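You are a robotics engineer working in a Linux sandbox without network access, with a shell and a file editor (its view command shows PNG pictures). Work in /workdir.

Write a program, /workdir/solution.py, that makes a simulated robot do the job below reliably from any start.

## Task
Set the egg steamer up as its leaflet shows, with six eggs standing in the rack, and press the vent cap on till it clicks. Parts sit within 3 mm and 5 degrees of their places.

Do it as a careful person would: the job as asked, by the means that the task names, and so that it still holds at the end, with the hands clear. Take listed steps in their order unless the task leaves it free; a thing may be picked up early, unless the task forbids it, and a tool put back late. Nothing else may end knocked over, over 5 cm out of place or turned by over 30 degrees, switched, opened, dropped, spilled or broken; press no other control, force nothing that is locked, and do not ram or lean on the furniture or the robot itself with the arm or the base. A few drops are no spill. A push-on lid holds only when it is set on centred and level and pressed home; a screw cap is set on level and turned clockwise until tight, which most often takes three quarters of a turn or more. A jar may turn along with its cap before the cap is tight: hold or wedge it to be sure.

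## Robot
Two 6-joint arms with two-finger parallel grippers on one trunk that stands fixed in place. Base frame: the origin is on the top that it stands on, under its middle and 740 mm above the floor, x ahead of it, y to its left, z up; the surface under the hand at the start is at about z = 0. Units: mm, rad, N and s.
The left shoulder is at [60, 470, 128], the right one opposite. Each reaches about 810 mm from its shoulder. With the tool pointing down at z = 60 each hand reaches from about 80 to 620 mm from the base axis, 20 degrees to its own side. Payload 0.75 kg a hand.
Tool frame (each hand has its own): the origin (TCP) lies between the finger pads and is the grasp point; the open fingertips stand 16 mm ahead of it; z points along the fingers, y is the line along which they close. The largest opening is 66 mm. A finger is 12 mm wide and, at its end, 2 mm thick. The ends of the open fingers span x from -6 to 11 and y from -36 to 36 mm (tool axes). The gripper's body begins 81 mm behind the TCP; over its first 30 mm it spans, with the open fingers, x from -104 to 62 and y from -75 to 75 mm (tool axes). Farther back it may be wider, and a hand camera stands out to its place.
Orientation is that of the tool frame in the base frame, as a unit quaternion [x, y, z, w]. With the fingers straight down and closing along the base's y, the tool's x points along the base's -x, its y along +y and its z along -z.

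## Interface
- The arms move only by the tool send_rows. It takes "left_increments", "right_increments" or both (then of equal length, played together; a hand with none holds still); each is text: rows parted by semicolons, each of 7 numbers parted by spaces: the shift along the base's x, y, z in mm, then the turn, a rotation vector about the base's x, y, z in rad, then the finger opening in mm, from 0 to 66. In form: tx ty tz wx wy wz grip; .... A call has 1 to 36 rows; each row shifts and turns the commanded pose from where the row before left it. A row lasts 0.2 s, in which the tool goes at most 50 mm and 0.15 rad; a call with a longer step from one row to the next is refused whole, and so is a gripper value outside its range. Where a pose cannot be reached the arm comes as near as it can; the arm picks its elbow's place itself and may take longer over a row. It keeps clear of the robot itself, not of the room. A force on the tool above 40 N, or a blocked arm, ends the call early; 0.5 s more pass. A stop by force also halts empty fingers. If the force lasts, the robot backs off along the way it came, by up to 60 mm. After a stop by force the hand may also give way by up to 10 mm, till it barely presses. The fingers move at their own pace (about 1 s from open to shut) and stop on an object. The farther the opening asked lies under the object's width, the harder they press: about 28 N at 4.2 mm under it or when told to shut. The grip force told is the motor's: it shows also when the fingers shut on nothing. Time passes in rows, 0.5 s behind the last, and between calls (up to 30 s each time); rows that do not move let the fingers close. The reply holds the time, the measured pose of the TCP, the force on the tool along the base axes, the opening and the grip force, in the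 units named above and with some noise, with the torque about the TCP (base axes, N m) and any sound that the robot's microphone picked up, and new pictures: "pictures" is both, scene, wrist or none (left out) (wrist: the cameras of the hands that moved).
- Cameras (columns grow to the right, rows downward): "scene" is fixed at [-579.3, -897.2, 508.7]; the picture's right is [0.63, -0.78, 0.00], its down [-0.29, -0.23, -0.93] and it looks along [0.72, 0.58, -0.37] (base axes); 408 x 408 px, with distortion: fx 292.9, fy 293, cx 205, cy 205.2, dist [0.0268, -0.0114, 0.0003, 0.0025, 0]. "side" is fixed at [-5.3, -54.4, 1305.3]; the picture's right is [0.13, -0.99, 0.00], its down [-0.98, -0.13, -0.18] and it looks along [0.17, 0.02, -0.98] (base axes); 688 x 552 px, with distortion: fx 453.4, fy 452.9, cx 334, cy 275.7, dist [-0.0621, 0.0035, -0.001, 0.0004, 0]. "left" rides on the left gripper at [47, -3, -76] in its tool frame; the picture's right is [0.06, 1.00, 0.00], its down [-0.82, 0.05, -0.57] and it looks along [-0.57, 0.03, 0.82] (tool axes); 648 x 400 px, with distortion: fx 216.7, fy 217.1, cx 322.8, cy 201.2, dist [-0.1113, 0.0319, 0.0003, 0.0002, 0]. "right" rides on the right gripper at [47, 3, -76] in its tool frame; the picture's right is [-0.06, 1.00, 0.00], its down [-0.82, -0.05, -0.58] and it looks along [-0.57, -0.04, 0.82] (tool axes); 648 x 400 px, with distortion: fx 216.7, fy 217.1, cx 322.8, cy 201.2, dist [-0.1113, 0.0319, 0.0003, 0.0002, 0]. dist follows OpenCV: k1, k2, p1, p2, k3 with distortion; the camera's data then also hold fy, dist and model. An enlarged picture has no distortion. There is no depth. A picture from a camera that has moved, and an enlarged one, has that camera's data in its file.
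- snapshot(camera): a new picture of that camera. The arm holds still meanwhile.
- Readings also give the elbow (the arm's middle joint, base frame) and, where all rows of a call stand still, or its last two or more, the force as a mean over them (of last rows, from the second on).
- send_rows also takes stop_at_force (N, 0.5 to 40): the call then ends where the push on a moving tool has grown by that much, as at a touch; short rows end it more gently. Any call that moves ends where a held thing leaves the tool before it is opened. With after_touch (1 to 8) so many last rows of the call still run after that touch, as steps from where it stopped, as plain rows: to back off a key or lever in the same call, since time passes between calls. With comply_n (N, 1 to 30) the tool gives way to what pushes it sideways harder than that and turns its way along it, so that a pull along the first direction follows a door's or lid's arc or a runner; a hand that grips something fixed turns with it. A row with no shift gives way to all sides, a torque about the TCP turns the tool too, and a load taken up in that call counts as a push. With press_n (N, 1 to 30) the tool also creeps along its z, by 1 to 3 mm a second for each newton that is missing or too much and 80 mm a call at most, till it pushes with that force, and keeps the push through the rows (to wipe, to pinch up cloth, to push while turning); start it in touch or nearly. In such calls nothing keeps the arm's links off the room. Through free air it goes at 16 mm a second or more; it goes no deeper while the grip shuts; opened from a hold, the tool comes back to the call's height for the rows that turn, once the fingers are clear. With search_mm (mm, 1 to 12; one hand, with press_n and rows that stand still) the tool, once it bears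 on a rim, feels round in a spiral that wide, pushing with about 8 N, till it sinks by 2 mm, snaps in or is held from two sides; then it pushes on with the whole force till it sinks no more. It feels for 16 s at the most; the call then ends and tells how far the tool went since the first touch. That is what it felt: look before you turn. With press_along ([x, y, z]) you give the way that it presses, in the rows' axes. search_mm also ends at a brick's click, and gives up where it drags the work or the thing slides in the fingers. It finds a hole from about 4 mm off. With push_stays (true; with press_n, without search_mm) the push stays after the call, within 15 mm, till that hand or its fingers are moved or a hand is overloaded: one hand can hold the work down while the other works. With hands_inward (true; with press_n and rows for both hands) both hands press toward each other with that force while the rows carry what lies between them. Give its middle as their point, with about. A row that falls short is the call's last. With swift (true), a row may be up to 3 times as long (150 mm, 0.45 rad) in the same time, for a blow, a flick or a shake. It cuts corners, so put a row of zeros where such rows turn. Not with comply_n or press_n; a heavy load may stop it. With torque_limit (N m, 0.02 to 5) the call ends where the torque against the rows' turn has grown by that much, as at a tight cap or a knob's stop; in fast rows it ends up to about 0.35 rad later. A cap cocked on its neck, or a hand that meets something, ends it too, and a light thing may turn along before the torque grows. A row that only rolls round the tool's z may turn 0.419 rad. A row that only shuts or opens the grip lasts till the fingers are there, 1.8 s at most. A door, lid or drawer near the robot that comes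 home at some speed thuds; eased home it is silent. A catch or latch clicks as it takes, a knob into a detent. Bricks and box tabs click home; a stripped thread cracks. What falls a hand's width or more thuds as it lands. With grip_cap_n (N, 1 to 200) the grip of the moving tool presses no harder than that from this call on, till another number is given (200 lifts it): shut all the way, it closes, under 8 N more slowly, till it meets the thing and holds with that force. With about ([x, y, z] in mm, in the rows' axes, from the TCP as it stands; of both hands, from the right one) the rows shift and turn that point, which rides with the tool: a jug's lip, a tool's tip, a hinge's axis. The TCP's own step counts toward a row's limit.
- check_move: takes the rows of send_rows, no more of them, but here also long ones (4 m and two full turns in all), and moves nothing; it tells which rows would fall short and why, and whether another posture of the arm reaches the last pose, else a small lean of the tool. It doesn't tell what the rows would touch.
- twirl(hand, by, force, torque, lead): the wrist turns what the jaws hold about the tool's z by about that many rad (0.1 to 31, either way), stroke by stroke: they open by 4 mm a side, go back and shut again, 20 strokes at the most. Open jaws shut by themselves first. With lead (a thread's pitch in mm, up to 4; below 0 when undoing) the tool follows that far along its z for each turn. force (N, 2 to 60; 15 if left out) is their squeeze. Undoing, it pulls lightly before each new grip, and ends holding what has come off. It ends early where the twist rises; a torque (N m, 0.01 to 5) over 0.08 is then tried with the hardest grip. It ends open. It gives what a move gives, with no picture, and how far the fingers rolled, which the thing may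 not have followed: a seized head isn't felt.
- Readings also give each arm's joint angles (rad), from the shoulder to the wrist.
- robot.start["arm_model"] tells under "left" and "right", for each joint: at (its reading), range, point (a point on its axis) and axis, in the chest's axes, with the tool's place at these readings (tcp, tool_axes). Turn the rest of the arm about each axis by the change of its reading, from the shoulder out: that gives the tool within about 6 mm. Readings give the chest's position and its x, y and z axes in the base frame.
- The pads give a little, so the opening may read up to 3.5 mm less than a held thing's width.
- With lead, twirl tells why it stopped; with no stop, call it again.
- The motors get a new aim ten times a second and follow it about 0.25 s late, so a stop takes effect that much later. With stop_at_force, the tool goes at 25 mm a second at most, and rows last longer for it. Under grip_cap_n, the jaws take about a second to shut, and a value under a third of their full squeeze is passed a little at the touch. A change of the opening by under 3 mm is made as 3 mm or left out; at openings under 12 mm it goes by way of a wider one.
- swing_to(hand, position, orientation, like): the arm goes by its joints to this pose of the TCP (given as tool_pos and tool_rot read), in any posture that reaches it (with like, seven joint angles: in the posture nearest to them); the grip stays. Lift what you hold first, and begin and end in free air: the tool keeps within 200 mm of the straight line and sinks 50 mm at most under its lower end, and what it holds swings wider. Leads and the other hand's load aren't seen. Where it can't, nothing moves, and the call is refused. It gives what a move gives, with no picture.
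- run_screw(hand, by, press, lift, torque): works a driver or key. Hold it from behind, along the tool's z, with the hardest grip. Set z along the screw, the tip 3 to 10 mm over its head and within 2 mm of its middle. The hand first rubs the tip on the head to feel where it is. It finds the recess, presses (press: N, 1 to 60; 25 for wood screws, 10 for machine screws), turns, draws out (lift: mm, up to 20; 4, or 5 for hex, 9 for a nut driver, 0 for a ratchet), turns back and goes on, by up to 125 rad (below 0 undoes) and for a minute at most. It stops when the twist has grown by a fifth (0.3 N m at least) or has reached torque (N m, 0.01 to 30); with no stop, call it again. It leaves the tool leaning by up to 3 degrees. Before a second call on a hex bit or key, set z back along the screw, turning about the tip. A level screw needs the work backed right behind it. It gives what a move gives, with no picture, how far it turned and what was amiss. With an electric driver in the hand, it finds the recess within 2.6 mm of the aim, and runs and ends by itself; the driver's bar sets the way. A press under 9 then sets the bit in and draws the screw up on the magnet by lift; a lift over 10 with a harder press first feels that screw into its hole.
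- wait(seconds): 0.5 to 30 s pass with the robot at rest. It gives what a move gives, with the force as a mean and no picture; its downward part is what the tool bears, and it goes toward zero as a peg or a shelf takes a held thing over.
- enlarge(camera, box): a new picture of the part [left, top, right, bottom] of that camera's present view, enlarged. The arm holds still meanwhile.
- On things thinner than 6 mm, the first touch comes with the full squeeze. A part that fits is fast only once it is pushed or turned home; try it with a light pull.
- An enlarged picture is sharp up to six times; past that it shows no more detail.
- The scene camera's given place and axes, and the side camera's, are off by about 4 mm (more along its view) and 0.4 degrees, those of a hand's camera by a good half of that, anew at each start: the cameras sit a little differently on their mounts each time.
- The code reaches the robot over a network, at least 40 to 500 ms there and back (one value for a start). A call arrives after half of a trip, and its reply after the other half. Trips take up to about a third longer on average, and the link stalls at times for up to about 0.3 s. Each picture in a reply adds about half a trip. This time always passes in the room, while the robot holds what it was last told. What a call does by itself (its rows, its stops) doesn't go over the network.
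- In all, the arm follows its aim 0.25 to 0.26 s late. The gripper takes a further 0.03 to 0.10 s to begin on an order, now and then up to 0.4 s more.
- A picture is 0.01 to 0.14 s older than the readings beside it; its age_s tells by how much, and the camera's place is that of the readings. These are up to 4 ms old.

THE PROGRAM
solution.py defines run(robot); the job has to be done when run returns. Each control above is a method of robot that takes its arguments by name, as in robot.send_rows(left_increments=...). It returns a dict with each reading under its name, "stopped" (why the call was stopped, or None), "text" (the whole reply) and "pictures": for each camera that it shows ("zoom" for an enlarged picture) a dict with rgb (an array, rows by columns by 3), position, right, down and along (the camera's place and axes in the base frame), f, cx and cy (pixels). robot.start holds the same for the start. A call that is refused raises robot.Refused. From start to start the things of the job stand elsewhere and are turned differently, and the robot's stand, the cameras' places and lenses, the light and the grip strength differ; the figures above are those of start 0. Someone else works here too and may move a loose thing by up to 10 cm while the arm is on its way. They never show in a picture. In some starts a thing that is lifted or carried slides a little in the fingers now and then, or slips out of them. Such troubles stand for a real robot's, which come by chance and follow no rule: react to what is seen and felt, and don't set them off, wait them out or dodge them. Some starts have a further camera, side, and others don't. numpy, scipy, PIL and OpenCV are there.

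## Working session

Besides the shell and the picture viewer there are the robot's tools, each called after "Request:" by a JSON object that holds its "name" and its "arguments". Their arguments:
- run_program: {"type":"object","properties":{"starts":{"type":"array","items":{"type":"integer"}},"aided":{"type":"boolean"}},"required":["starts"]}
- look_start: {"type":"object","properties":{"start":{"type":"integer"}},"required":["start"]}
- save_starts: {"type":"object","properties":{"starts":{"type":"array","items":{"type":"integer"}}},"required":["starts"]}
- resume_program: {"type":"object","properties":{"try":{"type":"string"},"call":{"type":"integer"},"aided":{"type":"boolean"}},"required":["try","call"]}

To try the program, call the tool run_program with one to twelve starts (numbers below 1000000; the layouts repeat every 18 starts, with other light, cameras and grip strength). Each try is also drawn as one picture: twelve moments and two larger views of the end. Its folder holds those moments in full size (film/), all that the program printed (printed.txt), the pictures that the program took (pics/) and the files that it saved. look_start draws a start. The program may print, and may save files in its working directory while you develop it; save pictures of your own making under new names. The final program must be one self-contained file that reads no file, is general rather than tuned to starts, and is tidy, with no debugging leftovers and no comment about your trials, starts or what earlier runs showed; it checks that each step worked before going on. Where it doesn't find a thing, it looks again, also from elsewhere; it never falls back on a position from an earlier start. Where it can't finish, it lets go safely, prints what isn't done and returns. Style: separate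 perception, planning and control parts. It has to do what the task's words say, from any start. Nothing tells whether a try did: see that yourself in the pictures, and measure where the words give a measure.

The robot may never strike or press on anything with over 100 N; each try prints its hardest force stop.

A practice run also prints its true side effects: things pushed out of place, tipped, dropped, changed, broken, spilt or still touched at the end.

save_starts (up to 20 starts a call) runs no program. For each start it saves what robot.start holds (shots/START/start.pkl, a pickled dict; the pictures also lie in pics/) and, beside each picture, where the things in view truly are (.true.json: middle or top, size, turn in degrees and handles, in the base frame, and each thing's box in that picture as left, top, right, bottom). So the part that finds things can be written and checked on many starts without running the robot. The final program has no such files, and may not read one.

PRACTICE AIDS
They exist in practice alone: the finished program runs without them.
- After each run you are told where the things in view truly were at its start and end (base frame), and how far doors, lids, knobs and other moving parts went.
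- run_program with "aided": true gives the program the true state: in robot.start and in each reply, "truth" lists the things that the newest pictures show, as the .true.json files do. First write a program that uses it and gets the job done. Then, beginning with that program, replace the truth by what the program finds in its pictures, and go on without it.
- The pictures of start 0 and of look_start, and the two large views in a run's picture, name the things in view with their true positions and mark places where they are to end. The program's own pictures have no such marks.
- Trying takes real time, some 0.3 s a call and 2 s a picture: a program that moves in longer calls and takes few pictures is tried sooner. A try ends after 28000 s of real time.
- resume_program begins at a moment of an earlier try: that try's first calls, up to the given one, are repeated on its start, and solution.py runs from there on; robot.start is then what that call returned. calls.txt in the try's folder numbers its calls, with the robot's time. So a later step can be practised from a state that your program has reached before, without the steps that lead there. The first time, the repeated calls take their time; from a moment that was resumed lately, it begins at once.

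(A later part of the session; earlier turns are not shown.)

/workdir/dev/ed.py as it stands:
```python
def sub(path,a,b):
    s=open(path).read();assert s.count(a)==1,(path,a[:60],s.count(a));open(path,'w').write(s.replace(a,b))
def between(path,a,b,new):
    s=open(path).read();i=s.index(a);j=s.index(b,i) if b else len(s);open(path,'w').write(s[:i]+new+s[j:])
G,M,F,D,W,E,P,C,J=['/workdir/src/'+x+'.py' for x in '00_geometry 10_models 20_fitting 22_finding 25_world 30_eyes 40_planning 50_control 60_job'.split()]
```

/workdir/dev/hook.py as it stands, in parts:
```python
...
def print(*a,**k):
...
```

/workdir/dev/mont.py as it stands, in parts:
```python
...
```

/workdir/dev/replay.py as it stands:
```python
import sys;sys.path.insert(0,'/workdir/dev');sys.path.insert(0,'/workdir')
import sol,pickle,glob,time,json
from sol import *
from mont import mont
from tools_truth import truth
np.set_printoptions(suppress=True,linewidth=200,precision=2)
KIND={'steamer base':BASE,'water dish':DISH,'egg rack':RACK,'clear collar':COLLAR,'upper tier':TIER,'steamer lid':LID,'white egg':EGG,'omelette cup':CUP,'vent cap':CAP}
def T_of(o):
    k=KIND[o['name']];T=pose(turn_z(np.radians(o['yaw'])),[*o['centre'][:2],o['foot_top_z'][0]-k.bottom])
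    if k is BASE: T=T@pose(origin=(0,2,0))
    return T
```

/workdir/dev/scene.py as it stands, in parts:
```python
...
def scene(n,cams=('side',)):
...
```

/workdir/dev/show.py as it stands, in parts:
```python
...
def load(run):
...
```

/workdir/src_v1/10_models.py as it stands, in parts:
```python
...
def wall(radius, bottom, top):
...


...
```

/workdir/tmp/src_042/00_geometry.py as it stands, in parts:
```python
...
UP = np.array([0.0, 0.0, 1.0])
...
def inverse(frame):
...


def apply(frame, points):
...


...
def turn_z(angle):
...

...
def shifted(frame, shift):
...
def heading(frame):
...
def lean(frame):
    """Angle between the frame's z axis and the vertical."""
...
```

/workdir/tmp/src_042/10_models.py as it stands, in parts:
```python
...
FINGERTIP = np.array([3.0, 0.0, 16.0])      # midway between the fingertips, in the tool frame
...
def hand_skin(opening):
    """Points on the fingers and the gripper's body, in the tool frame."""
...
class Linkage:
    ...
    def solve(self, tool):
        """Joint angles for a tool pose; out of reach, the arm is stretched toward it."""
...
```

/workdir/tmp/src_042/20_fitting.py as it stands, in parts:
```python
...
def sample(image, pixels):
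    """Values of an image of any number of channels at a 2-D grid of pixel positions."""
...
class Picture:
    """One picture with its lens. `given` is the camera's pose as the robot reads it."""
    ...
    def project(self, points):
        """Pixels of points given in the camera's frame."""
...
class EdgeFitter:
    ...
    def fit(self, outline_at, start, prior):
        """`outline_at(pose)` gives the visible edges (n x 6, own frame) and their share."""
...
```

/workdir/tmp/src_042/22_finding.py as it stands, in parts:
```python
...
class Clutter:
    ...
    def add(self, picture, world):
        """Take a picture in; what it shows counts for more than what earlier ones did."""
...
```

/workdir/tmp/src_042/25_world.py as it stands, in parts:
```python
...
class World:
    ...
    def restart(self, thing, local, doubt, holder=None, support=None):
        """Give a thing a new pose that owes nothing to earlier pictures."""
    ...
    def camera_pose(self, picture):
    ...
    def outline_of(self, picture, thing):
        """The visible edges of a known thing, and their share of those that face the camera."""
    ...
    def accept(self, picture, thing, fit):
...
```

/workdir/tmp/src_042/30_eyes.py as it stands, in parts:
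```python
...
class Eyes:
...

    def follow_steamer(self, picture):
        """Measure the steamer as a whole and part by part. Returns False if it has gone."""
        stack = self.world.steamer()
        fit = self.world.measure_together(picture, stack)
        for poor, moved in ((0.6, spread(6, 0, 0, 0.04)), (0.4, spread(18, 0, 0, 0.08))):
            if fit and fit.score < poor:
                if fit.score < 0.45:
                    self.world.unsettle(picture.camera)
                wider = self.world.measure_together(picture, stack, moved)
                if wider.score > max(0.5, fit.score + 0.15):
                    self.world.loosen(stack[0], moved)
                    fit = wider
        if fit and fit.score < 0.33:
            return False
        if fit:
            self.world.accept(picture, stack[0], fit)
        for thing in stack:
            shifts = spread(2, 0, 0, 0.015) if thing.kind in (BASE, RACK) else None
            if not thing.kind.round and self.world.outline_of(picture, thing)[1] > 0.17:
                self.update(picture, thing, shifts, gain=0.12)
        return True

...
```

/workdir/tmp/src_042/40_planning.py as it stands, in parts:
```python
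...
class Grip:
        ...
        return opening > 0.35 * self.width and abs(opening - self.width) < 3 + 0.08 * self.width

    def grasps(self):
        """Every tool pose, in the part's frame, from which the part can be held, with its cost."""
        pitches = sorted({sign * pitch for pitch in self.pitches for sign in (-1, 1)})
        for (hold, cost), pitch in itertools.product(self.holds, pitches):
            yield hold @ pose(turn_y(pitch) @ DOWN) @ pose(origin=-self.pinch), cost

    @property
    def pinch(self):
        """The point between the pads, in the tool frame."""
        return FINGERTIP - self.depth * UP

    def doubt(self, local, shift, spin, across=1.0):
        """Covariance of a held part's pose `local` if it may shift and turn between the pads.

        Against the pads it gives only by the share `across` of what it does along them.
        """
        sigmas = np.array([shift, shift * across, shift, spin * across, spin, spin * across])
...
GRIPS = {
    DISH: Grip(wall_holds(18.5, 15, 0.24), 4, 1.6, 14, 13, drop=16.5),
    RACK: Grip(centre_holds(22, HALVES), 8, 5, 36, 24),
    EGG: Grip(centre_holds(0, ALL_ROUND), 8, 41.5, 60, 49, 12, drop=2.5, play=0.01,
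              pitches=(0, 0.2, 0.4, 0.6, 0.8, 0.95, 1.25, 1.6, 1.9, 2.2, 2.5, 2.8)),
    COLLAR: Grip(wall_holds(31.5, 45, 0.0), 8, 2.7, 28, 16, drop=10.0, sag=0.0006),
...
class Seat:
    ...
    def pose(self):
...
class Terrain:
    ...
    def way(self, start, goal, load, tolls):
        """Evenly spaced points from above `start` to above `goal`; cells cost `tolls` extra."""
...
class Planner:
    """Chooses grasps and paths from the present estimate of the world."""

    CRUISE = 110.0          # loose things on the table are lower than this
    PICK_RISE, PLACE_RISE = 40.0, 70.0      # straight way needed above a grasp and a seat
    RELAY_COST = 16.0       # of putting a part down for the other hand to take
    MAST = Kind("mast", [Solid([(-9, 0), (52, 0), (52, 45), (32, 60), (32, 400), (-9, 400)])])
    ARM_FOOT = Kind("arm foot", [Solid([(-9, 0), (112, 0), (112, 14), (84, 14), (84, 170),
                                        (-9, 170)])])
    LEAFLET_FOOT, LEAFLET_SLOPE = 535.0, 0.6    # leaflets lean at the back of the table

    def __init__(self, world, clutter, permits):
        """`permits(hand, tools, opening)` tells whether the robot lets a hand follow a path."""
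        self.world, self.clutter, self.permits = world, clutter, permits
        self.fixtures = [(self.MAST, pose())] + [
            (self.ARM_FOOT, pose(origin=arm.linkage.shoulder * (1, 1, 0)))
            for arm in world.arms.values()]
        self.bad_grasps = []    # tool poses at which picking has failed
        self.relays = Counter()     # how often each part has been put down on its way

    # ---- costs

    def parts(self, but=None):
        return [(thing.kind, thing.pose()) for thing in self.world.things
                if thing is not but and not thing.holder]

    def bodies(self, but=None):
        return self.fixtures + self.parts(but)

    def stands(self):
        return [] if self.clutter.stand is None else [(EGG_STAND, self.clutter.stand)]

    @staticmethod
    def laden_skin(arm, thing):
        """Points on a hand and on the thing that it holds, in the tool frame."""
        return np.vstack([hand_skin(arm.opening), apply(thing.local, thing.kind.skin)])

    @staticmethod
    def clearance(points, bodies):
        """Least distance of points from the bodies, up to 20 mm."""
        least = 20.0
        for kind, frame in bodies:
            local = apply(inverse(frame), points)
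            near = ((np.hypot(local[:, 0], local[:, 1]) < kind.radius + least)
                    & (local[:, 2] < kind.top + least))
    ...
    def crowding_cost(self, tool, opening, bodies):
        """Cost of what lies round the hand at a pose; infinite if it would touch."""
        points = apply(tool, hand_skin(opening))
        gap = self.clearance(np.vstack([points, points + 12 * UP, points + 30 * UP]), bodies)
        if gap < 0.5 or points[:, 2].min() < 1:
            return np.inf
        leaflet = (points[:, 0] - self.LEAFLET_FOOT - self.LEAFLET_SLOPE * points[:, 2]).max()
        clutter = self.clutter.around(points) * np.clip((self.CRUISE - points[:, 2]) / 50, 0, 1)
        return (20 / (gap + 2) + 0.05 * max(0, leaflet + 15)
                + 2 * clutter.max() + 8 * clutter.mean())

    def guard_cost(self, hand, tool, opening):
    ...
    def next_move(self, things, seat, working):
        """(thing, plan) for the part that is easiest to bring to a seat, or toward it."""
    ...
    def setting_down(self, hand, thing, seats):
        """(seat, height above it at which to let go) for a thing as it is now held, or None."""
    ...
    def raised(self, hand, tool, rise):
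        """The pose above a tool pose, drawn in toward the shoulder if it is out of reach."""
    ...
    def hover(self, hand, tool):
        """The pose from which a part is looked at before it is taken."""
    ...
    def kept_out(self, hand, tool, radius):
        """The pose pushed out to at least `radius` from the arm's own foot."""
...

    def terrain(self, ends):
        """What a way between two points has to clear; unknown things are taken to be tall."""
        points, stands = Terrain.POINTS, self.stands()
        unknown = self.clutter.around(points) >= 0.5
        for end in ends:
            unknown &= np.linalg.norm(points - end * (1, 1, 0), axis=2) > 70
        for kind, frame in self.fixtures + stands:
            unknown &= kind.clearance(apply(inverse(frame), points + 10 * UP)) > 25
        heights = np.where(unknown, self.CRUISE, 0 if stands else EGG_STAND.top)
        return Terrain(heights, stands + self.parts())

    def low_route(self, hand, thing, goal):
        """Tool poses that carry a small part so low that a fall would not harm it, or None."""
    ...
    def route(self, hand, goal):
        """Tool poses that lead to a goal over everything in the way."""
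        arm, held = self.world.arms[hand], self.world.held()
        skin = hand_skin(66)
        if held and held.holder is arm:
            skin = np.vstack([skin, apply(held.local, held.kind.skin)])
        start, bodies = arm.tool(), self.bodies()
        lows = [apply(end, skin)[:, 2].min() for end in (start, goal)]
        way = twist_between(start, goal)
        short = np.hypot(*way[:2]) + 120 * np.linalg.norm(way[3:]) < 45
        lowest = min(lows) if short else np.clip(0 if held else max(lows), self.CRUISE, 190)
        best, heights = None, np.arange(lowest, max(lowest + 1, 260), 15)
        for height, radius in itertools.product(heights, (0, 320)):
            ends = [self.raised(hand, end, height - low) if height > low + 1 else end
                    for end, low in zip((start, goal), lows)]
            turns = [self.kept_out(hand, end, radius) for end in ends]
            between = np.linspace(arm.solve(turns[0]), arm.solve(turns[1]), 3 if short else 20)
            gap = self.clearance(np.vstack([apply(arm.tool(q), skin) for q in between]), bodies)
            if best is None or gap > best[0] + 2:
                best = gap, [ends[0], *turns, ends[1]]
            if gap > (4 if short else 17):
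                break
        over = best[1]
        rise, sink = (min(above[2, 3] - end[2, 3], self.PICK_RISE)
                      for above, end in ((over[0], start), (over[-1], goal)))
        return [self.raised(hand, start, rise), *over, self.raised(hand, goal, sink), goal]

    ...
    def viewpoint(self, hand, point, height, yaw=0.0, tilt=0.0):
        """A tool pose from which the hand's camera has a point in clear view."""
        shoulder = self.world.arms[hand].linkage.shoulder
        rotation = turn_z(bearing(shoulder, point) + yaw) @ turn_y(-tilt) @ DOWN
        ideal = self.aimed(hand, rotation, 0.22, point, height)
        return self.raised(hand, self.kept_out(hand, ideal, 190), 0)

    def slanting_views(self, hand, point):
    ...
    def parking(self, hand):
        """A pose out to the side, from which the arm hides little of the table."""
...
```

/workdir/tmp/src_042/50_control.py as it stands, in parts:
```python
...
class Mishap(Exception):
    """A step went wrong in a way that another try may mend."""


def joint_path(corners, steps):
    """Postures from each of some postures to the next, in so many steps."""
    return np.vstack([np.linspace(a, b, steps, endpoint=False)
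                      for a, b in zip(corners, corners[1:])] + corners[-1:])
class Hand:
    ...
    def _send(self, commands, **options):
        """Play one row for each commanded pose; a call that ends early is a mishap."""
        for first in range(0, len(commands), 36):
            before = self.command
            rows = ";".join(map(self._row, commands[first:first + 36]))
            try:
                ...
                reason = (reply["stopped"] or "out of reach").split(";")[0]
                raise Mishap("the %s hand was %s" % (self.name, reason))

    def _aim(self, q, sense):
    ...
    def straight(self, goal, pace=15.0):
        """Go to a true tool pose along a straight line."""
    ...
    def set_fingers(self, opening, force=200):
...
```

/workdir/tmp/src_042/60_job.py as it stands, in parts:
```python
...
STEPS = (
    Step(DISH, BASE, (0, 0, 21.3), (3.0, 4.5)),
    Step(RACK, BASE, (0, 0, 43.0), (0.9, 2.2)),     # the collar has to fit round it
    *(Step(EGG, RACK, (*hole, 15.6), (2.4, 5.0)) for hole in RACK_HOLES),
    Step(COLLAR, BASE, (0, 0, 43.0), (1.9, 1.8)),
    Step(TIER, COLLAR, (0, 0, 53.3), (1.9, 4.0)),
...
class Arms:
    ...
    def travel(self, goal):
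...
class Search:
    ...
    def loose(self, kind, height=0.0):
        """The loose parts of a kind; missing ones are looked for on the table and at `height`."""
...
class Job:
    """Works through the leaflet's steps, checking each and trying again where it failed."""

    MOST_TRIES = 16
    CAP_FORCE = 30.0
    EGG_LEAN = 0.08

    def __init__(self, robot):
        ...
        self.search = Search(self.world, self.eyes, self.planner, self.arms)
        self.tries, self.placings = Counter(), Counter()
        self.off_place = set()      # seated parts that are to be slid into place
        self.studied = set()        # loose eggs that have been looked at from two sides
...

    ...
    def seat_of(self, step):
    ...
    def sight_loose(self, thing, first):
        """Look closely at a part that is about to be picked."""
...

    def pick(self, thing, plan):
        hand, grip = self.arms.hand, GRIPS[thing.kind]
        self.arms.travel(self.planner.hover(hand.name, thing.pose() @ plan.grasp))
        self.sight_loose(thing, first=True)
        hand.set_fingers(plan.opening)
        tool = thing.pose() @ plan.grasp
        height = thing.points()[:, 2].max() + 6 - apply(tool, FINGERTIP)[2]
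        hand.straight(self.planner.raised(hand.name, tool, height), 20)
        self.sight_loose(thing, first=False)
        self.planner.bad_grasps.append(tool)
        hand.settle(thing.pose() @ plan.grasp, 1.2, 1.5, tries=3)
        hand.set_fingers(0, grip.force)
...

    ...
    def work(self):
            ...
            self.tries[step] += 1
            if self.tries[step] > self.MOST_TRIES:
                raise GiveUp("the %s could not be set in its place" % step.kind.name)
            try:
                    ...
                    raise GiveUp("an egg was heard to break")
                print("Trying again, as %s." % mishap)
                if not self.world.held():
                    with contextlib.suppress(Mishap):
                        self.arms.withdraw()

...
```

```bash
cd /workdir/dev; cat > e70.py <<'E'
from ed import *
# ---- wall
sub(P,'''    LEAFLET_FOOT, LEAFLET_SLOPE = 535.0, 0.6    # leaflets lean at the back of the table
''','''    LEAFLET_FOOT, LEAFLET_SLOPE = 535.0, 0.6    # leaflets lean at the back of the table
    NEAR_WALL, FAR_WALL = 675.0, 732.0          # between these the wall behind it is expected
''')
sub(P,'''    @staticmethod
    def clearance(points, bodies):
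        """Least distance of points from the bodies, up to 20 mm."""
        least = 20.0
''','''    def clearance(self, points, bodies):
        """Least distance of points from the bodies and from the wall, up to 20 mm."""
        least = min(20.0, self.FAR_WALL - points[:, 0].max())
''')
sub(P,'''        return (20 / (gap + 2) + 0.05 * max(0, leaflet + 15)
                + 2 * clutter.max() + 8 * clutter.mean())
''','''        return (20 / (gap + 2) + 2 * clutter.max() + 8 * clutter.mean()
                + 0.05 * max(0, leaflet + 15) + 0.2 * max(0, points[:, 0].max() - self.NEAR_WALL))
''')
sub(P,'''    def terrain(self, ends):
''','''    def off_wall(self, tool):
        """The pose drawn back to where the hand can turn without touching the wall."""
        return shifted(tool, np.array([min(0, self.NEAR_WALL - 110 - tool[0, 3]), 0, 0]))

    def terrain(self, ends):
''')
sub(P,'''            turns = [self.kept_out(hand, end, radius) for end in ends]
''','''            turns = [self.kept_out(hand, end if short else self.off_wall(end), radius)
                     for end in ends]
''')
sub(P,'''        return self.raised(hand, self.kept_out(hand, ideal, 190), 0)
''','''        return self.raised(hand, self.kept_out(hand, self.off_wall(ideal), 190), 0)
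''')
# ---- knocks
sub(C,'''    """A step went wrong in a way that another try may mend."""
''','''    """A step went wrong in a way that another try may mend."""


class Knock(Mishap):
    """A hand has run into something."""
''')
sub(C,'''                raise Mishap("the %s hand was %s" % (self.name, reason))
''','''                trouble = Knock if "force" in reason or "blocked" in reason else Mishap
                raise trouble("the %s hand was %s" % (self.name, reason))
''')
sub(J,'''    def pick(self, thing, plan):
        hand, grip = self.arms.hand, GRIPS[thing.kind]
        self.arms.travel(self.planner.hover(hand.name, thing.pose() @ plan.grasp))
        self.sight_loose(thing, first=True)
        hand.set_fingers(plan.opening)
        tool = thing.pose() @ plan.grasp
        height = thing.points()[:, 2].max() + 6 - apply(tool, FINGERTIP)[2]
        hand.straight(self.planner.raised(hand.name, tool, height), 20)
        self.sight_loose(thing, first=False)
        self.planner.bad_grasps.append(tool)
''','''    def approach(self, thing, plan):
        """Bring the open fingers to just above a part, looking at it twice on the way."""
        hand = self.arms.hand
        self.arms.travel(self.planner.hover(hand.name, thing.pose() @ plan.grasp))
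        self.sight_loose(thing, first=True)
        hand.set_fingers(plan.opening)
        tool = thing.pose() @ plan.grasp
        height = thing.points()[:, 2].max() + 6 - apply(tool, FINGERTIP)[2]
        hand.straight(self.planner.raised(hand.name, tool, height), 20)
        self.sight_loose(thing, first=False)

    def pick(self, thing, plan):
        hand, grip = self.arms.hand, GRIPS[thing.kind]
        try:
            self.approach(thing, plan)
        except Knock:
            self.planner.bad_grasps.append(thing.pose() @ plan.grasp)
            raise
        self.planner.bad_grasps.append(thing.pose() @ plan.grasp)   # until it has worked
''')
sub(J,'''    MOST_TRIES = 16
''','''    MOST_TRIES, MOST_KNOCKS = 16, 4     # at one step
''')
sub(J,'''        self.tries, self.placings = Counter(), Counter()
''','''        self.tries, self.knocks, self.placings = Counter(), Counter(), Counter()
''')
sub(J,'''            if self.tries[step] > self.MOST_TRIES:
''','''            if self.tries[step] > self.MOST_TRIES or self.knocks[step] >= self.MOST_KNOCKS:
''')
sub(J,'''                print("Trying again, as %s." % mishap)
''','''                print("Trying again, as %s." % mishap)
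                self.knocks[step] += isinstance(mishap, Knock)
''')
# ---- glare
sub(F,'''    @property
    def edges(self):
''','''    def washed_out(self, points):
        """Which points lie where the picture is too white to show an edge."""
        darkest = cv2.erode(self.rgb.min(2), np.ones((5, 5)))
        return sample(darkest[..., None], self.project(points)[None]).ravel() > 235

    @property
    def edges(self):
''')
sub(E,'''        if fit and fit.score < 0.33:
            return False
        if fit:
            self.world.accept(picture, stack[0], fit)
''','''        if fit and fit.score >= 0.33:
            self.world.accept(picture, stack[0], fit)
        elif fit and not self.lost_in_glare(picture, stack):
            return False
''')
sub(E,'''    def follow_steamer(self, picture):
''','''    def lost_in_glare(self, picture, things):
        """Whether most of the things' outline lies where the picture is washed out."""
        points = np.vstack([apply(thing.pose(), self.world.outline_of(picture, thing)[0][:, :3])
                            for thing in things])
        to_camera = inverse(self.world.camera_pose(picture))
        return picture.washed_out(apply(to_camera, points)).mean() > 0.5

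    def follow_steamer(self, picture):
''')
E
PYTHONPATH=. python e70.py; cd ..; cat build.sh; ./build.sh; grep -n "\.clearance(" src/40_planning.py src/60_job.py | head -20; grep -h "REPLY" runs/0[234]*/dev.txt | sed -e 's/.*REPLY//' -e 's/[0-9.]\+/N/g' | cut -c1-130 | sort | uniq -c | sort -rn | head -20
```

```text
#!/bin/bash
# build.sh [extra files]: concatenates src parts (and dev extras) into solution.py / dev/sol.py
cd /workdir
cat src/[0-9]*.py > dev/sol.py
cat src/[0-9]*.py "$@" > solution.py
src/40_planning.py:246:                least = min(least, kind.clearance(local[near]).min())
src/40_planning.py:266:        gap = self.clearance(np.vstack([points, points + 12 * UP, points + 30 * UP]), bodies)
src/40_planning.py:276:        if (self.clearance(apply(tool, hand_skin(opening)), self.fixtures) >= 20
src/40_planning.py:336:                if self.clearance(skin[skin[:, 2] > seat.pose()[2, 3] - 4], bodies) > 3:
src/40_planning.py:361:                if self.clearance(area, bodies) > 12:
src/40_planning.py:363:                    spots.append((cost + 30 * clutter - 0.2 * self.clearance(rim_points, bodies)
src/40_planning.py:370:        if self.clearance(frame[None, :3, 3] * (1, 1, 0), self.stands()) > 5:
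src/40_planning.py:476:            unknown &= kind.clearance(apply(inverse(frame), points + 10 * UP)) > 25
src/40_planning.py:506:                or self.clearance(swept, self.bodies()) < 0.5):
src/40_planning.py:508:        near_body = self.clearance(swept, self.fixtures) < 20
src/40_planning.py:529:            gap = self.clearance(np.vstack([apply(arm.tool(q), skin) for q in between]), bodies)
     21  None {'left hand out of reach, approached as far as the arm can': "row N (row N: the arm would meet the robot's body; short by N 
      8  stopped in row N (left hand): the held thing left the tool; the commanded pose is now the measured one {'stopped in row N (left h
      6  None {'heard': 'snap'} [N, N, -N] [N, N, N]
      6  None {'heard': 'snap'} [N, -N, -N] [N, N, N]
      6  None {'heard': 'snap'} [-N, N, N] [N, N, N]
      6  None {'heard': 'snap'} [-N, -N, N] [N, N, N]
      5  None {'heard': 'snap'} [N, N, N] [N, N, N]
      5  None {'heard': 'snap'} [-N, N, -N] [N, N, N]
      4  None {'heard': 'snap'} [N, -N, N] [N, N, N]
      4  None {'heard': 'snap'} [-N, -N, -N] [N, N, N]
      3  stopped in row N (right hand): the held thing left the tool; the commanded pose is now the measured one {'stopped in row N (right
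      3  None {'right hand out of reach, approached as far as the arm can': "row N (row N: the arm would meet the robot's body; short by N
      2  [] t: N / left_tool_pos: [N, N, N] / left_contact_force: [-N, -N, N] / left_mean force: [-N, -N, -N] / left_width: N / left_grasp
      2  None {'heard': 'crash'} [N, -N, -N] [N, N, N]
      1  stopped in row N (right hand): the held thing left the tool; the commanded pose is now the measured one {'heard': 'crash', 'stopp
      1  stopped in row N (left hand): the held thing left the tool; the commanded pose is now the measured one {'heard': 'crash', 'stoppe
      1  [] t: N / left_tool_pos: [N, N, N] / left_contact_force: [N, N, N] / left_mean force: [N, -N, N] / left_width: N / left_grasp_for
      1  [] t: N / left_tool_pos: [N, N, N] / left_contact_force: [N, -N, N] / left_mean force: [-N, N, -N] / left_width: N / left_grasp_f
      1  [] t: N / left_tool_pos: [N, N, N] / left_contact_force: [-N, -N, N] / left_mean force: [N, N, N] / left_width: N / left_grasp_fo
      1  ['heard'] t: N / left_tool_pos: [N, N, N] / left_contact_force: [N, N, N] / left_mean force: [-N, -N, N] / left_width: N / left_g
```

```bash
cd /workdir/dev; cat > walltest.py <<'E'
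from scene import *
def xmax(tools,skin): return max(apply(T,skin)[:,0].max() for T in tools)
def swept(a,tools):
    qs=joint_path([a.q]+[a.solve(T) for T in tools],8); return [a.tool(q) for q in qs]
def test(n,kind,xy,lying=None):
    W,C,O,S=scene(n);o=[o for o in O if 'stand' in o['name']][0];C.stand=pose(turn_z(np.radians(o['yaw'])),(*o['centre'][:2],0))
    P=Planner(W,C,lambda *a:True);J=Job.__new__(Job);J.world=W;J.off_place=set()
    for step in STEPS:
        if step.kind is kind: break
        if not W.loose(step.kind): continue
        s=J.seat_of(step);W.restart(W.loose(step.kind)[0],s.local,np.eye(6),support=s.support)
    t=max(W.loose(kind),key=lambda t:t.pose()[0,3]) if W.loose(kind) else W.add(kind,pose(origin=(0,0,-kind.bottom)),np.eye(6))
    if xy: t.local=t.local.copy();t.local[:2,3]=xy
    seat=J.seat_of(step);out='%d %s %s:'%(n,kind.name,t.pose()[:2,3].round())
    for k in range(3):
        _,plan=P.next_move([t],seat,'left')
        if not plan: out+=' NOPLAN';break
        h=plan.hand;a=W.arms[h];T=t.pose()@plan.grasp;a.q=a.solve(P.parking(h))
        r=P.route(h,P.hover(h,T));x0=xmax(swept(a,r),hand_skin(66))
        out+=' %s cost %.1f tilt %.2f head %.0f roll %.1f xmax %.0f route %.0f'%(h,plan.cost,np.pi-lean(T),np.degrees(heading(T)),a.solve(T)[5],xmax([T],hand_skin(plan.opening)),x0)
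        a.q=a.solve(P.raised(h,T,15));a.opening=GRIPS[kind].width;W.restart(t,inverse(plan.grasp),np.eye(6),holder=a)
        st,drop=P.setting_down(h,t,[plan.seat]);goal=shifted(st.pose()@inverse(t.local),(drop+24)*UP)
        r=kind.round and P.low_route(h,t,goal);out+=' low' if r else ' HIGH';r=r or P.route(h,P.raised(h,goal,44))
        out+=' %.0f'%xmax(swept(a,r),hand_skin(a.opening))
        W.restart(t,plan.seat.local,np.eye(6),support=plan.seat.support)
        if plan.seat.support: break
        out+=' RELAY';P.relays[t]+=1
    print(out,flush=True)
for a in eval(sys.argv[1]): test(*a)
E
(python walltest.py "[(7,CAP,None),(7,CAP,(679,-464)),(7,CAP,(690,-400)),(7,CAP,(700,-480)),(7,CAP,(660,-340)),(8,CAP,None),(8,CAP,(660,-520)),(4,CUP,None),(4,CUP,(665,-480)),(5,TIER,None),(5,TIER,(620,-350)),(10,TIER,(590,-400))]" > ../tmp/w1.txt 2>&1 &
python walltest.py "[(7,EGG,None),(6,EGG,None),(17,EGG,None),(9,EGG,None),(12,EGG,None),(14,EGG,None),(7,EGG,(680,260)),(6,EGG,(685,350)),(17,EGG,(680,420)),(9,EGG,(640,430)),(14,EGG,(665,450)),(12,EGG,(670,300))]" > ../tmp/w2.txt 2>&1; wait); cat ../tmp/w1.txt ../tmp/w2.txt
```

```text
7 vent cap [ 642. -415.]: right cost 18.2 tilt 0.00 head 27 roll 2.8 xmax 699 route 689 low 699
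7 vent cap [ 679. -464.]: right cost 29.0 tilt 0.30 head 27 roll 2.6 xmax 712 route 692 low 712
7 vent cap [ 690. -400.]: right cost 32.8 tilt 0.30 head 27 roll 2.7 xmax 723 route 700 low 724
7 vent cap [ 700. -480.]: right cost 36.6 tilt 0.45 head -18 roll -2.7 xmax 719 route 684 low 720
7 vent cap [ 660. -340.]: right cost 26.6 tilt 0.15 head 27 roll 2.9 xmax 705 route 693 low 706
8 vent cap [ 581. -481.]: right cost 9.6 tilt 0.00 head 134 roll 0.8 xmax 673 route 675 low 673
8 vent cap [ 660. -520.]: right cost 23.1 tilt 0.15 head 29 roll 2.5 xmax 705 route 693 low 705
4 omelette cup [ 572. -479.]: right cost 10.1 tilt 0.00 head 35 roll 2.5 xmax 633 route 634 low 633
4 omelette cup [ 665. -480.]: right cost 25.6 tilt 0.15 head 20 roll 2.7 xmax 712 route 699 low 713
5 upper tier [ 537. -311.]: right cost 6.4 tilt 0.00 head -93 roll -1.2 xmax 613 route 622 HIGH 614
5 upper tier [ 620. -350.]: right cost 16.7 tilt 0.00 head 87 roll 1.8 xmax 696 route 691 HIGH 697
10 upper tier [ 590. -400.]: right cost 9.1 tilt 0.00 head -110 roll -1.1 xmax 670 route 671 HIGH 671
7 egg [600. 229.]: left cost 12.2 tilt 0.20 head 3 roll 2.6 xmax 642 route 638 low 643
6 egg [589. 345.]: left cost 7.4 tilt 0.00 head 24 roll 2.5 xmax 647 route 648 low 647
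Traceback (most recent call last):
  File "/workdir/dev/walltest.py", line 29, in <module>
    for a in eval(sys.argv[1]): test(*a)
                                ~~~~^^^^
  File "/workdir/dev/walltest.py", line 6, in test
    W,C,O,S=scene(n);o=[o for o in O if 'stand' in o['name']][0];C.stand=pose(turn_z(np.radians(o['yaw'])),(*o['centre'][:2],0))
            ~~~~~^^^
  File "/workdir/dev/scene.py", line 4, in scene
    S=pickle.load(open(f'/workdir/runs/013_start{n}/survey.pkl','rb'))
                  ~~~~^^^^^^^^^^^^^^^^^^^^^^^^^^^^^^^^^^^^^^^^^^^^^^^
FileNotFoundError: [Errno 2] No such file or directory: '/workdir/runs/013_start17/survey.pkl'
```

```bash
cd /workdir/dev; ls -d ../runs/013_*; (python walltest.py "[(9,EGG,None),(7,EGG,(680,260)),(6,EGG,(685,350)),(9,EGG,(640,430)),(9,EGG,(660,380)),(1,EGG,(650,420))]" > ../tmp/w1.txt 2>&1 &
python simplan.py 7 9 6 8 4 5 > ../tmp/w2.txt 2>&1; wait); cat ../tmp/w1.txt ../tmp/w2.txt
```

```text
../runs/013_start0
../runs/013_start1
../runs/013_start10
../runs/013_start11
../runs/013_start13
../runs/013_start2
../runs/013_start4
../runs/013_start5
../runs/013_start6
../runs/013_start7
../runs/013_start8
../runs/013_start9
9 egg [573. 422.]: left cost 6.7 tilt 0.00 head 27 roll 2.6 xmax 630 route 631 low 630
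7 egg [680. 260.]: left cost 28.0 tilt 0.40 head 3 roll 2.7 xmax 704 route 669 low 704
6 egg [685. 350.]: left cost 29.1 tilt 0.40 head 9 roll 2.7 xmax 709 route 676 low 710
9 egg [640. 430.]: left cost 15.8 tilt 0.00 head 12 roll 2.9 xmax 700 route 690 low 700
9 egg [660. 380.]: left cost 21.7 tilt 0.20 head 12 roll 2.7 xmax 703 route 687 low 704
1 egg [650. 420.]: left cost 18.6 tilt 0.20 head 16 roll 2.7 xmax 693 route 678 low 693
7 e85/496 e69/728 e91/304 e85/344 e65/160 e70/288 o145/256 o125/208 v189/232
9 e85/232 e91/232 e65/144 e65/344 e85/280 e65/128 o145/256 o128/248 v189/360
6 e78/272 e69/360 e85/296 e85/352 e69/304 e65/136 o146/320 o125/184 v189/320
8 e78/208 e91/288 e66/200 e65/288 e85/288 e65/136 o125/216 o125/208 v189/240
4 e91/240 e69/248 e91/312 e85/288 e65/192 e71/136 o138/200 o138/224 v189/224
5 e65/336 e71/312 e85/400 e85/344 e65/328 e65/152 o149/312 o125/176 v189/384
```

```bash
cd /workdir; grep -H -E "PLAN vent|PRESS" runs/0[234]*/dev.txt | sed -e 's#runs/##' -e 's#/dev.txt:[ 0-9|]*# #' | awk '/PLAN/{p=$0} /PRESS/{print p " || " $0}' | sed -e 's/PLAN vent cap//' | awk '{print}' | grep -v "tilt 0.00" | cut -c1-170; grep -h "PLAN vent" runs/0[234]*/dev.txt | wc -l
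```

```text
024_start3  [ 300. -522.   -0.] right cost 5.3 tilt 0.15  || 024_start3 PRESS True calls 6 [-0.4 -0.7 -8.6] [ 0.6 -0.1 -0.1]
025_start5  [  27. -257.   -0.] right cost 5.4 tilt 0.15  || 025_start5 PRESS False calls 10 [ -1.2   1.9 -10. ] [ 0.5 -0.5 -0.1]
025_start5  [276.   4. 159.] right cost 5.7 tilt 0.14  || 025_start5 PRESS True calls 8 [-1.5 -2.9 -2.5] [ 1.1 -0.4 -0. ]
027_start10  [ 202. -431.   -0.] right cost 5.9 tilt 0.15  || 027_start10 PRESS True calls 7 [-1.  -2.9  0. ] [ 1.  -0.3 -0.3]
027_start7  [ 649. -409.   -0.] right cost 12.6 tilt 0.15  || 027_start7 PRESS True calls 5 [ 0.6  0.9 -9.7] [ 0.6 -0.1  0.2]
029_start1  [ 353. -439.   -0.] right cost 5.4 tilt 0.15  || 029_start1 PRESS True calls 8 [-0.3 -3.4 -2. ] [ 0.9 -0.3 -0.1]
031_start4  [ 413. -419.   -0.] right cost 5.2 tilt 0.15  || 031_start4 PRESS True calls 7 [-0.7 -2.6 -8.6] [ 0.3 -0.3 -0.3]
031_start6  [ 220. -501.   -0.] right cost 8.5 tilt 0.15  || 031_start6 PRESS True calls 8 [-1.3 -3.8 -1.5] [ 0.8 -0.3 -0.3]
031_start9  [ 389. -476.   -0.] right cost 9.2 tilt 0.30  || 031_start9 PRESS True calls 9 [-1.1 -2.9 -0.3] [ 0.9 -0.2  0.1]
032_start14  [ 363. -379.   -0.] right cost 8.3 tilt 0.15  || 032_start14 PRESS True calls 9 [-0.7 -2.8  1.2] [ 0.9 -0.5 -0.1]
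034_start10  [ 203. -431.   -0.] right cost 6.0 tilt 0.15  || 034_start10 PRESS True calls 7 [-1.1 -3.4 -1. ] [ 0.9 -0.3  0.1]
037_start32  [ 363. -379.   -0.] right cost 8.4 tilt 0.15  || 037_start32 PRESS True calls 8 [-1.4 -2.8 -5.9] [ 0.5 -0.2 -0.2]
037_start46  [ 202. -430.   -0.] right cost 6.0 tilt 0.15  || 037_start46 PRESS True calls 8 [-1.2 -3.8 -0.9] [ 1.1 -0.5 -0.1]
038_start2007  [ 356. -413.   -0.] right cost 12.2 tilt 0.30  || 038_start2007 PRESS True calls 8 [-1.2 -3.2  0.9] [ 1.1 -0.1 -0.4]
038_start202  [ 412. -420.   -0.] right cost 5.2 tilt 0.15  || 038_start202 PRESS True calls 7 [-0.9 -2.6 -4.7] [ 0.8 -0.3  0.1]
039_start505  [ 352. -440.   -0.] right cost 5.4 tilt 0.15  || 039_start505 PRESS True calls 8 [-0.4 -2.8 -1.1] [ 1.  -0.3 -0.4]
040_start1803  [ 300. -521.   -0.] right cost 5.3 tilt 0.15  || 040_start1803 PRESS True calls 8 [-1.  -2.9 -0.1] [ 0.7 -0.6 -0.1]
040_start1805  [  53. -342.   -0.] right cost 14.0 tilt 0.30  || 040_start1805 PRESS True calls 8 [-1.3 -2.5  0.1] [ 0.8 -0.3 -0.1]
041_start7206  [ 219. -501.   -0.] right cost 8.5 tilt 0.15  || 041_start7206 PRESS True calls 8 [-1.  -3.5  0.1] [ 0.8 -0.4 -0.2]
041_start7207  [ 649. -408.   -0.] right cost 12.8 tilt 0.15  || 041_start7207 PRESS True calls 4 [ 0.1 -0.1 -8.6] [ 0.2 -0.1  0.1]
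041_start7209  [ 355. -412.   -0.] right cost 12.3 tilt 0.30  || 041_start7209 PRESS True calls 8 [-1.  -4.   3.1] [ 1.   0.1 -0.1]
041_start91804  [ 414. -419.   -0.] right cost 5.2 tilt 0.15  || 041_start91804 PRESS True calls 7 [-0.9 -2.  -6.2] [ 0.7 -0.  -0.3]
041_start91810  [ 204. -430.   -0.] right cost 5.9 tilt 0.15  || 041_start91810 PRESS True calls 8 [-0.8 -3.  -3.1] [ 1.1 -0.4  0. ]
041_start91814  [ 363. -379.   -0.] right cost 8.3 tilt 0.15  || 041_start91814 PRESS True calls 8 [-0.4 -3.4  0.3] [ 0.8 -0.5 -0.2]
54
```

```bash
cd /workdir/dev; cat > e71.py <<'E'
from ed import *
sub(P,'''        self.bad_grasps = []    # tool poses at which picking has failed
''','''        self.wall = self.FAR_WALL
        self.bad_grasps = []    # tool poses at which picking has failed
''')
sub(P,'''min(20.0, self.FAR_WALL - points[:, 0].max())''','''min(20.0, self.wall - points[:, 0].max())''')
sub(P,'''0.2 * max(0, points[:, 0].max() - self.NEAR_WALL)''','''0.3 * max(0, points[:, 0].max() - self.NEAR_WALL)''')
sub(P,'''    # ---- costs
''','''    def avoid(self, tool):
        """Learn from a knock on the way to a grasp; at the back, keep nearer from now on."""
        self.bad_grasps.append(tool)
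        farthest = apply(tool, hand_skin(66))[:, 0].max()
        if farthest > self.NEAR_WALL:
            self.wall = np.clip(farthest - 10, self.NEAR_WALL + 5, self.wall)

    # ---- costs
''')
sub(J,'''            self.planner.bad_grasps.append(thing.pose() @ plan.grasp)
            raise
''','''            self.planner.avoid(thing.pose() @ plan.grasp)
            raise
''')
E
PYTHONPATH=. python e71.py; cd ..; ./build.sh dev/hook.py; cd dev; (python walltest.py "[(7,CAP,None),(7,CAP,(649,-409)),(7,CAP,(679,-464)),(7,CAP,(690,-400)),(7,CAP,(700,-480)),(4,CUP,(665,-480))]" > ../tmp/w1.txt 2>&1 &
python walltest.py "[(9,EGG,(640,430)),(9,EGG,(620,440)),(7,EGG,(680,260)),(6,EGG,(700,350)),(8,CAP,None),(5,TIER,(620,-350))]" > ../tmp/w2.txt 2>&1; wait); cat ../tmp/w1.txt ../tmp/w2.txt
python - <<'E'
import sys; sys.path.insert(0,'/workdir/dev')
from replay import *
d=json.load(open('/workdir/runs/042_start250010/pics/486_zoom.json')); d['rgb']=cv2.imread('/workdir/runs/042_start250010/pics/486_zoom.png')[...,::-1].copy()
p=Picture('right',d); pts=np.random.randn(500,3)*(40,20,1)+(0,-30,150); print(p.washed_out(pts).mean(), p.washed_out(pts).shape)
E
awk 'length>100' ../src/*.py
```

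```text
7 vent cap [ 642. -415.]: right cost 19.4 tilt 0.30 head -18 roll -2.6 xmax 675 route 652 low 676
7 vent cap [ 649. -409.]: right cost 21.8 tilt 0.30 head -18 roll -2.6 xmax 682 route 659 low 683
7 vent cap [ 679. -464.]: right cost 32.7 tilt 0.30 head 27 roll 2.6 xmax 712 route 692 low 712
7 vent cap [ 690. -400.]: right cost 37.1 tilt 0.45 head -3 roll -2.9 xmax 708 route 670 low 709
7 vent cap [ 700. -480.]: right cost 41.0 tilt 0.45 head 12 roll 2.8 xmax 719 route 682 low 719
4 omelette cup [ 665. -480.]: right cost 28.4 tilt 0.30 head 20 roll 2.7 xmax 699 route 675 low 700
9 egg [640. 430.]: left cost 16.5 tilt 0.20 head 27 roll 2.5 xmax 682 route 668 low 682
9 egg [620. 440.]: left cost 9.9 tilt 0.00 head 27 roll 2.6 xmax 677 route 677 low 677
7 egg [680. 260.]: left cost 30.9 tilt 0.40 head 3 roll 2.7 xmax 704 route 669 low 704
6 egg [700. 350.]: left cost 39.3 tilt 0.40 head 9 roll 2.7 xmax 724 route 692 low 726
8 vent cap [ 581. -481.]: right cost 9.6 tilt 0.00 head 134 roll 0.8 xmax 673 route 675 low 673
5 upper tier [ 620. -350.]: right cost 18.8 tilt 0.00 head 87 roll 1.8 xmax 696 route 691 HIGH 697
0.386 (500,)
```

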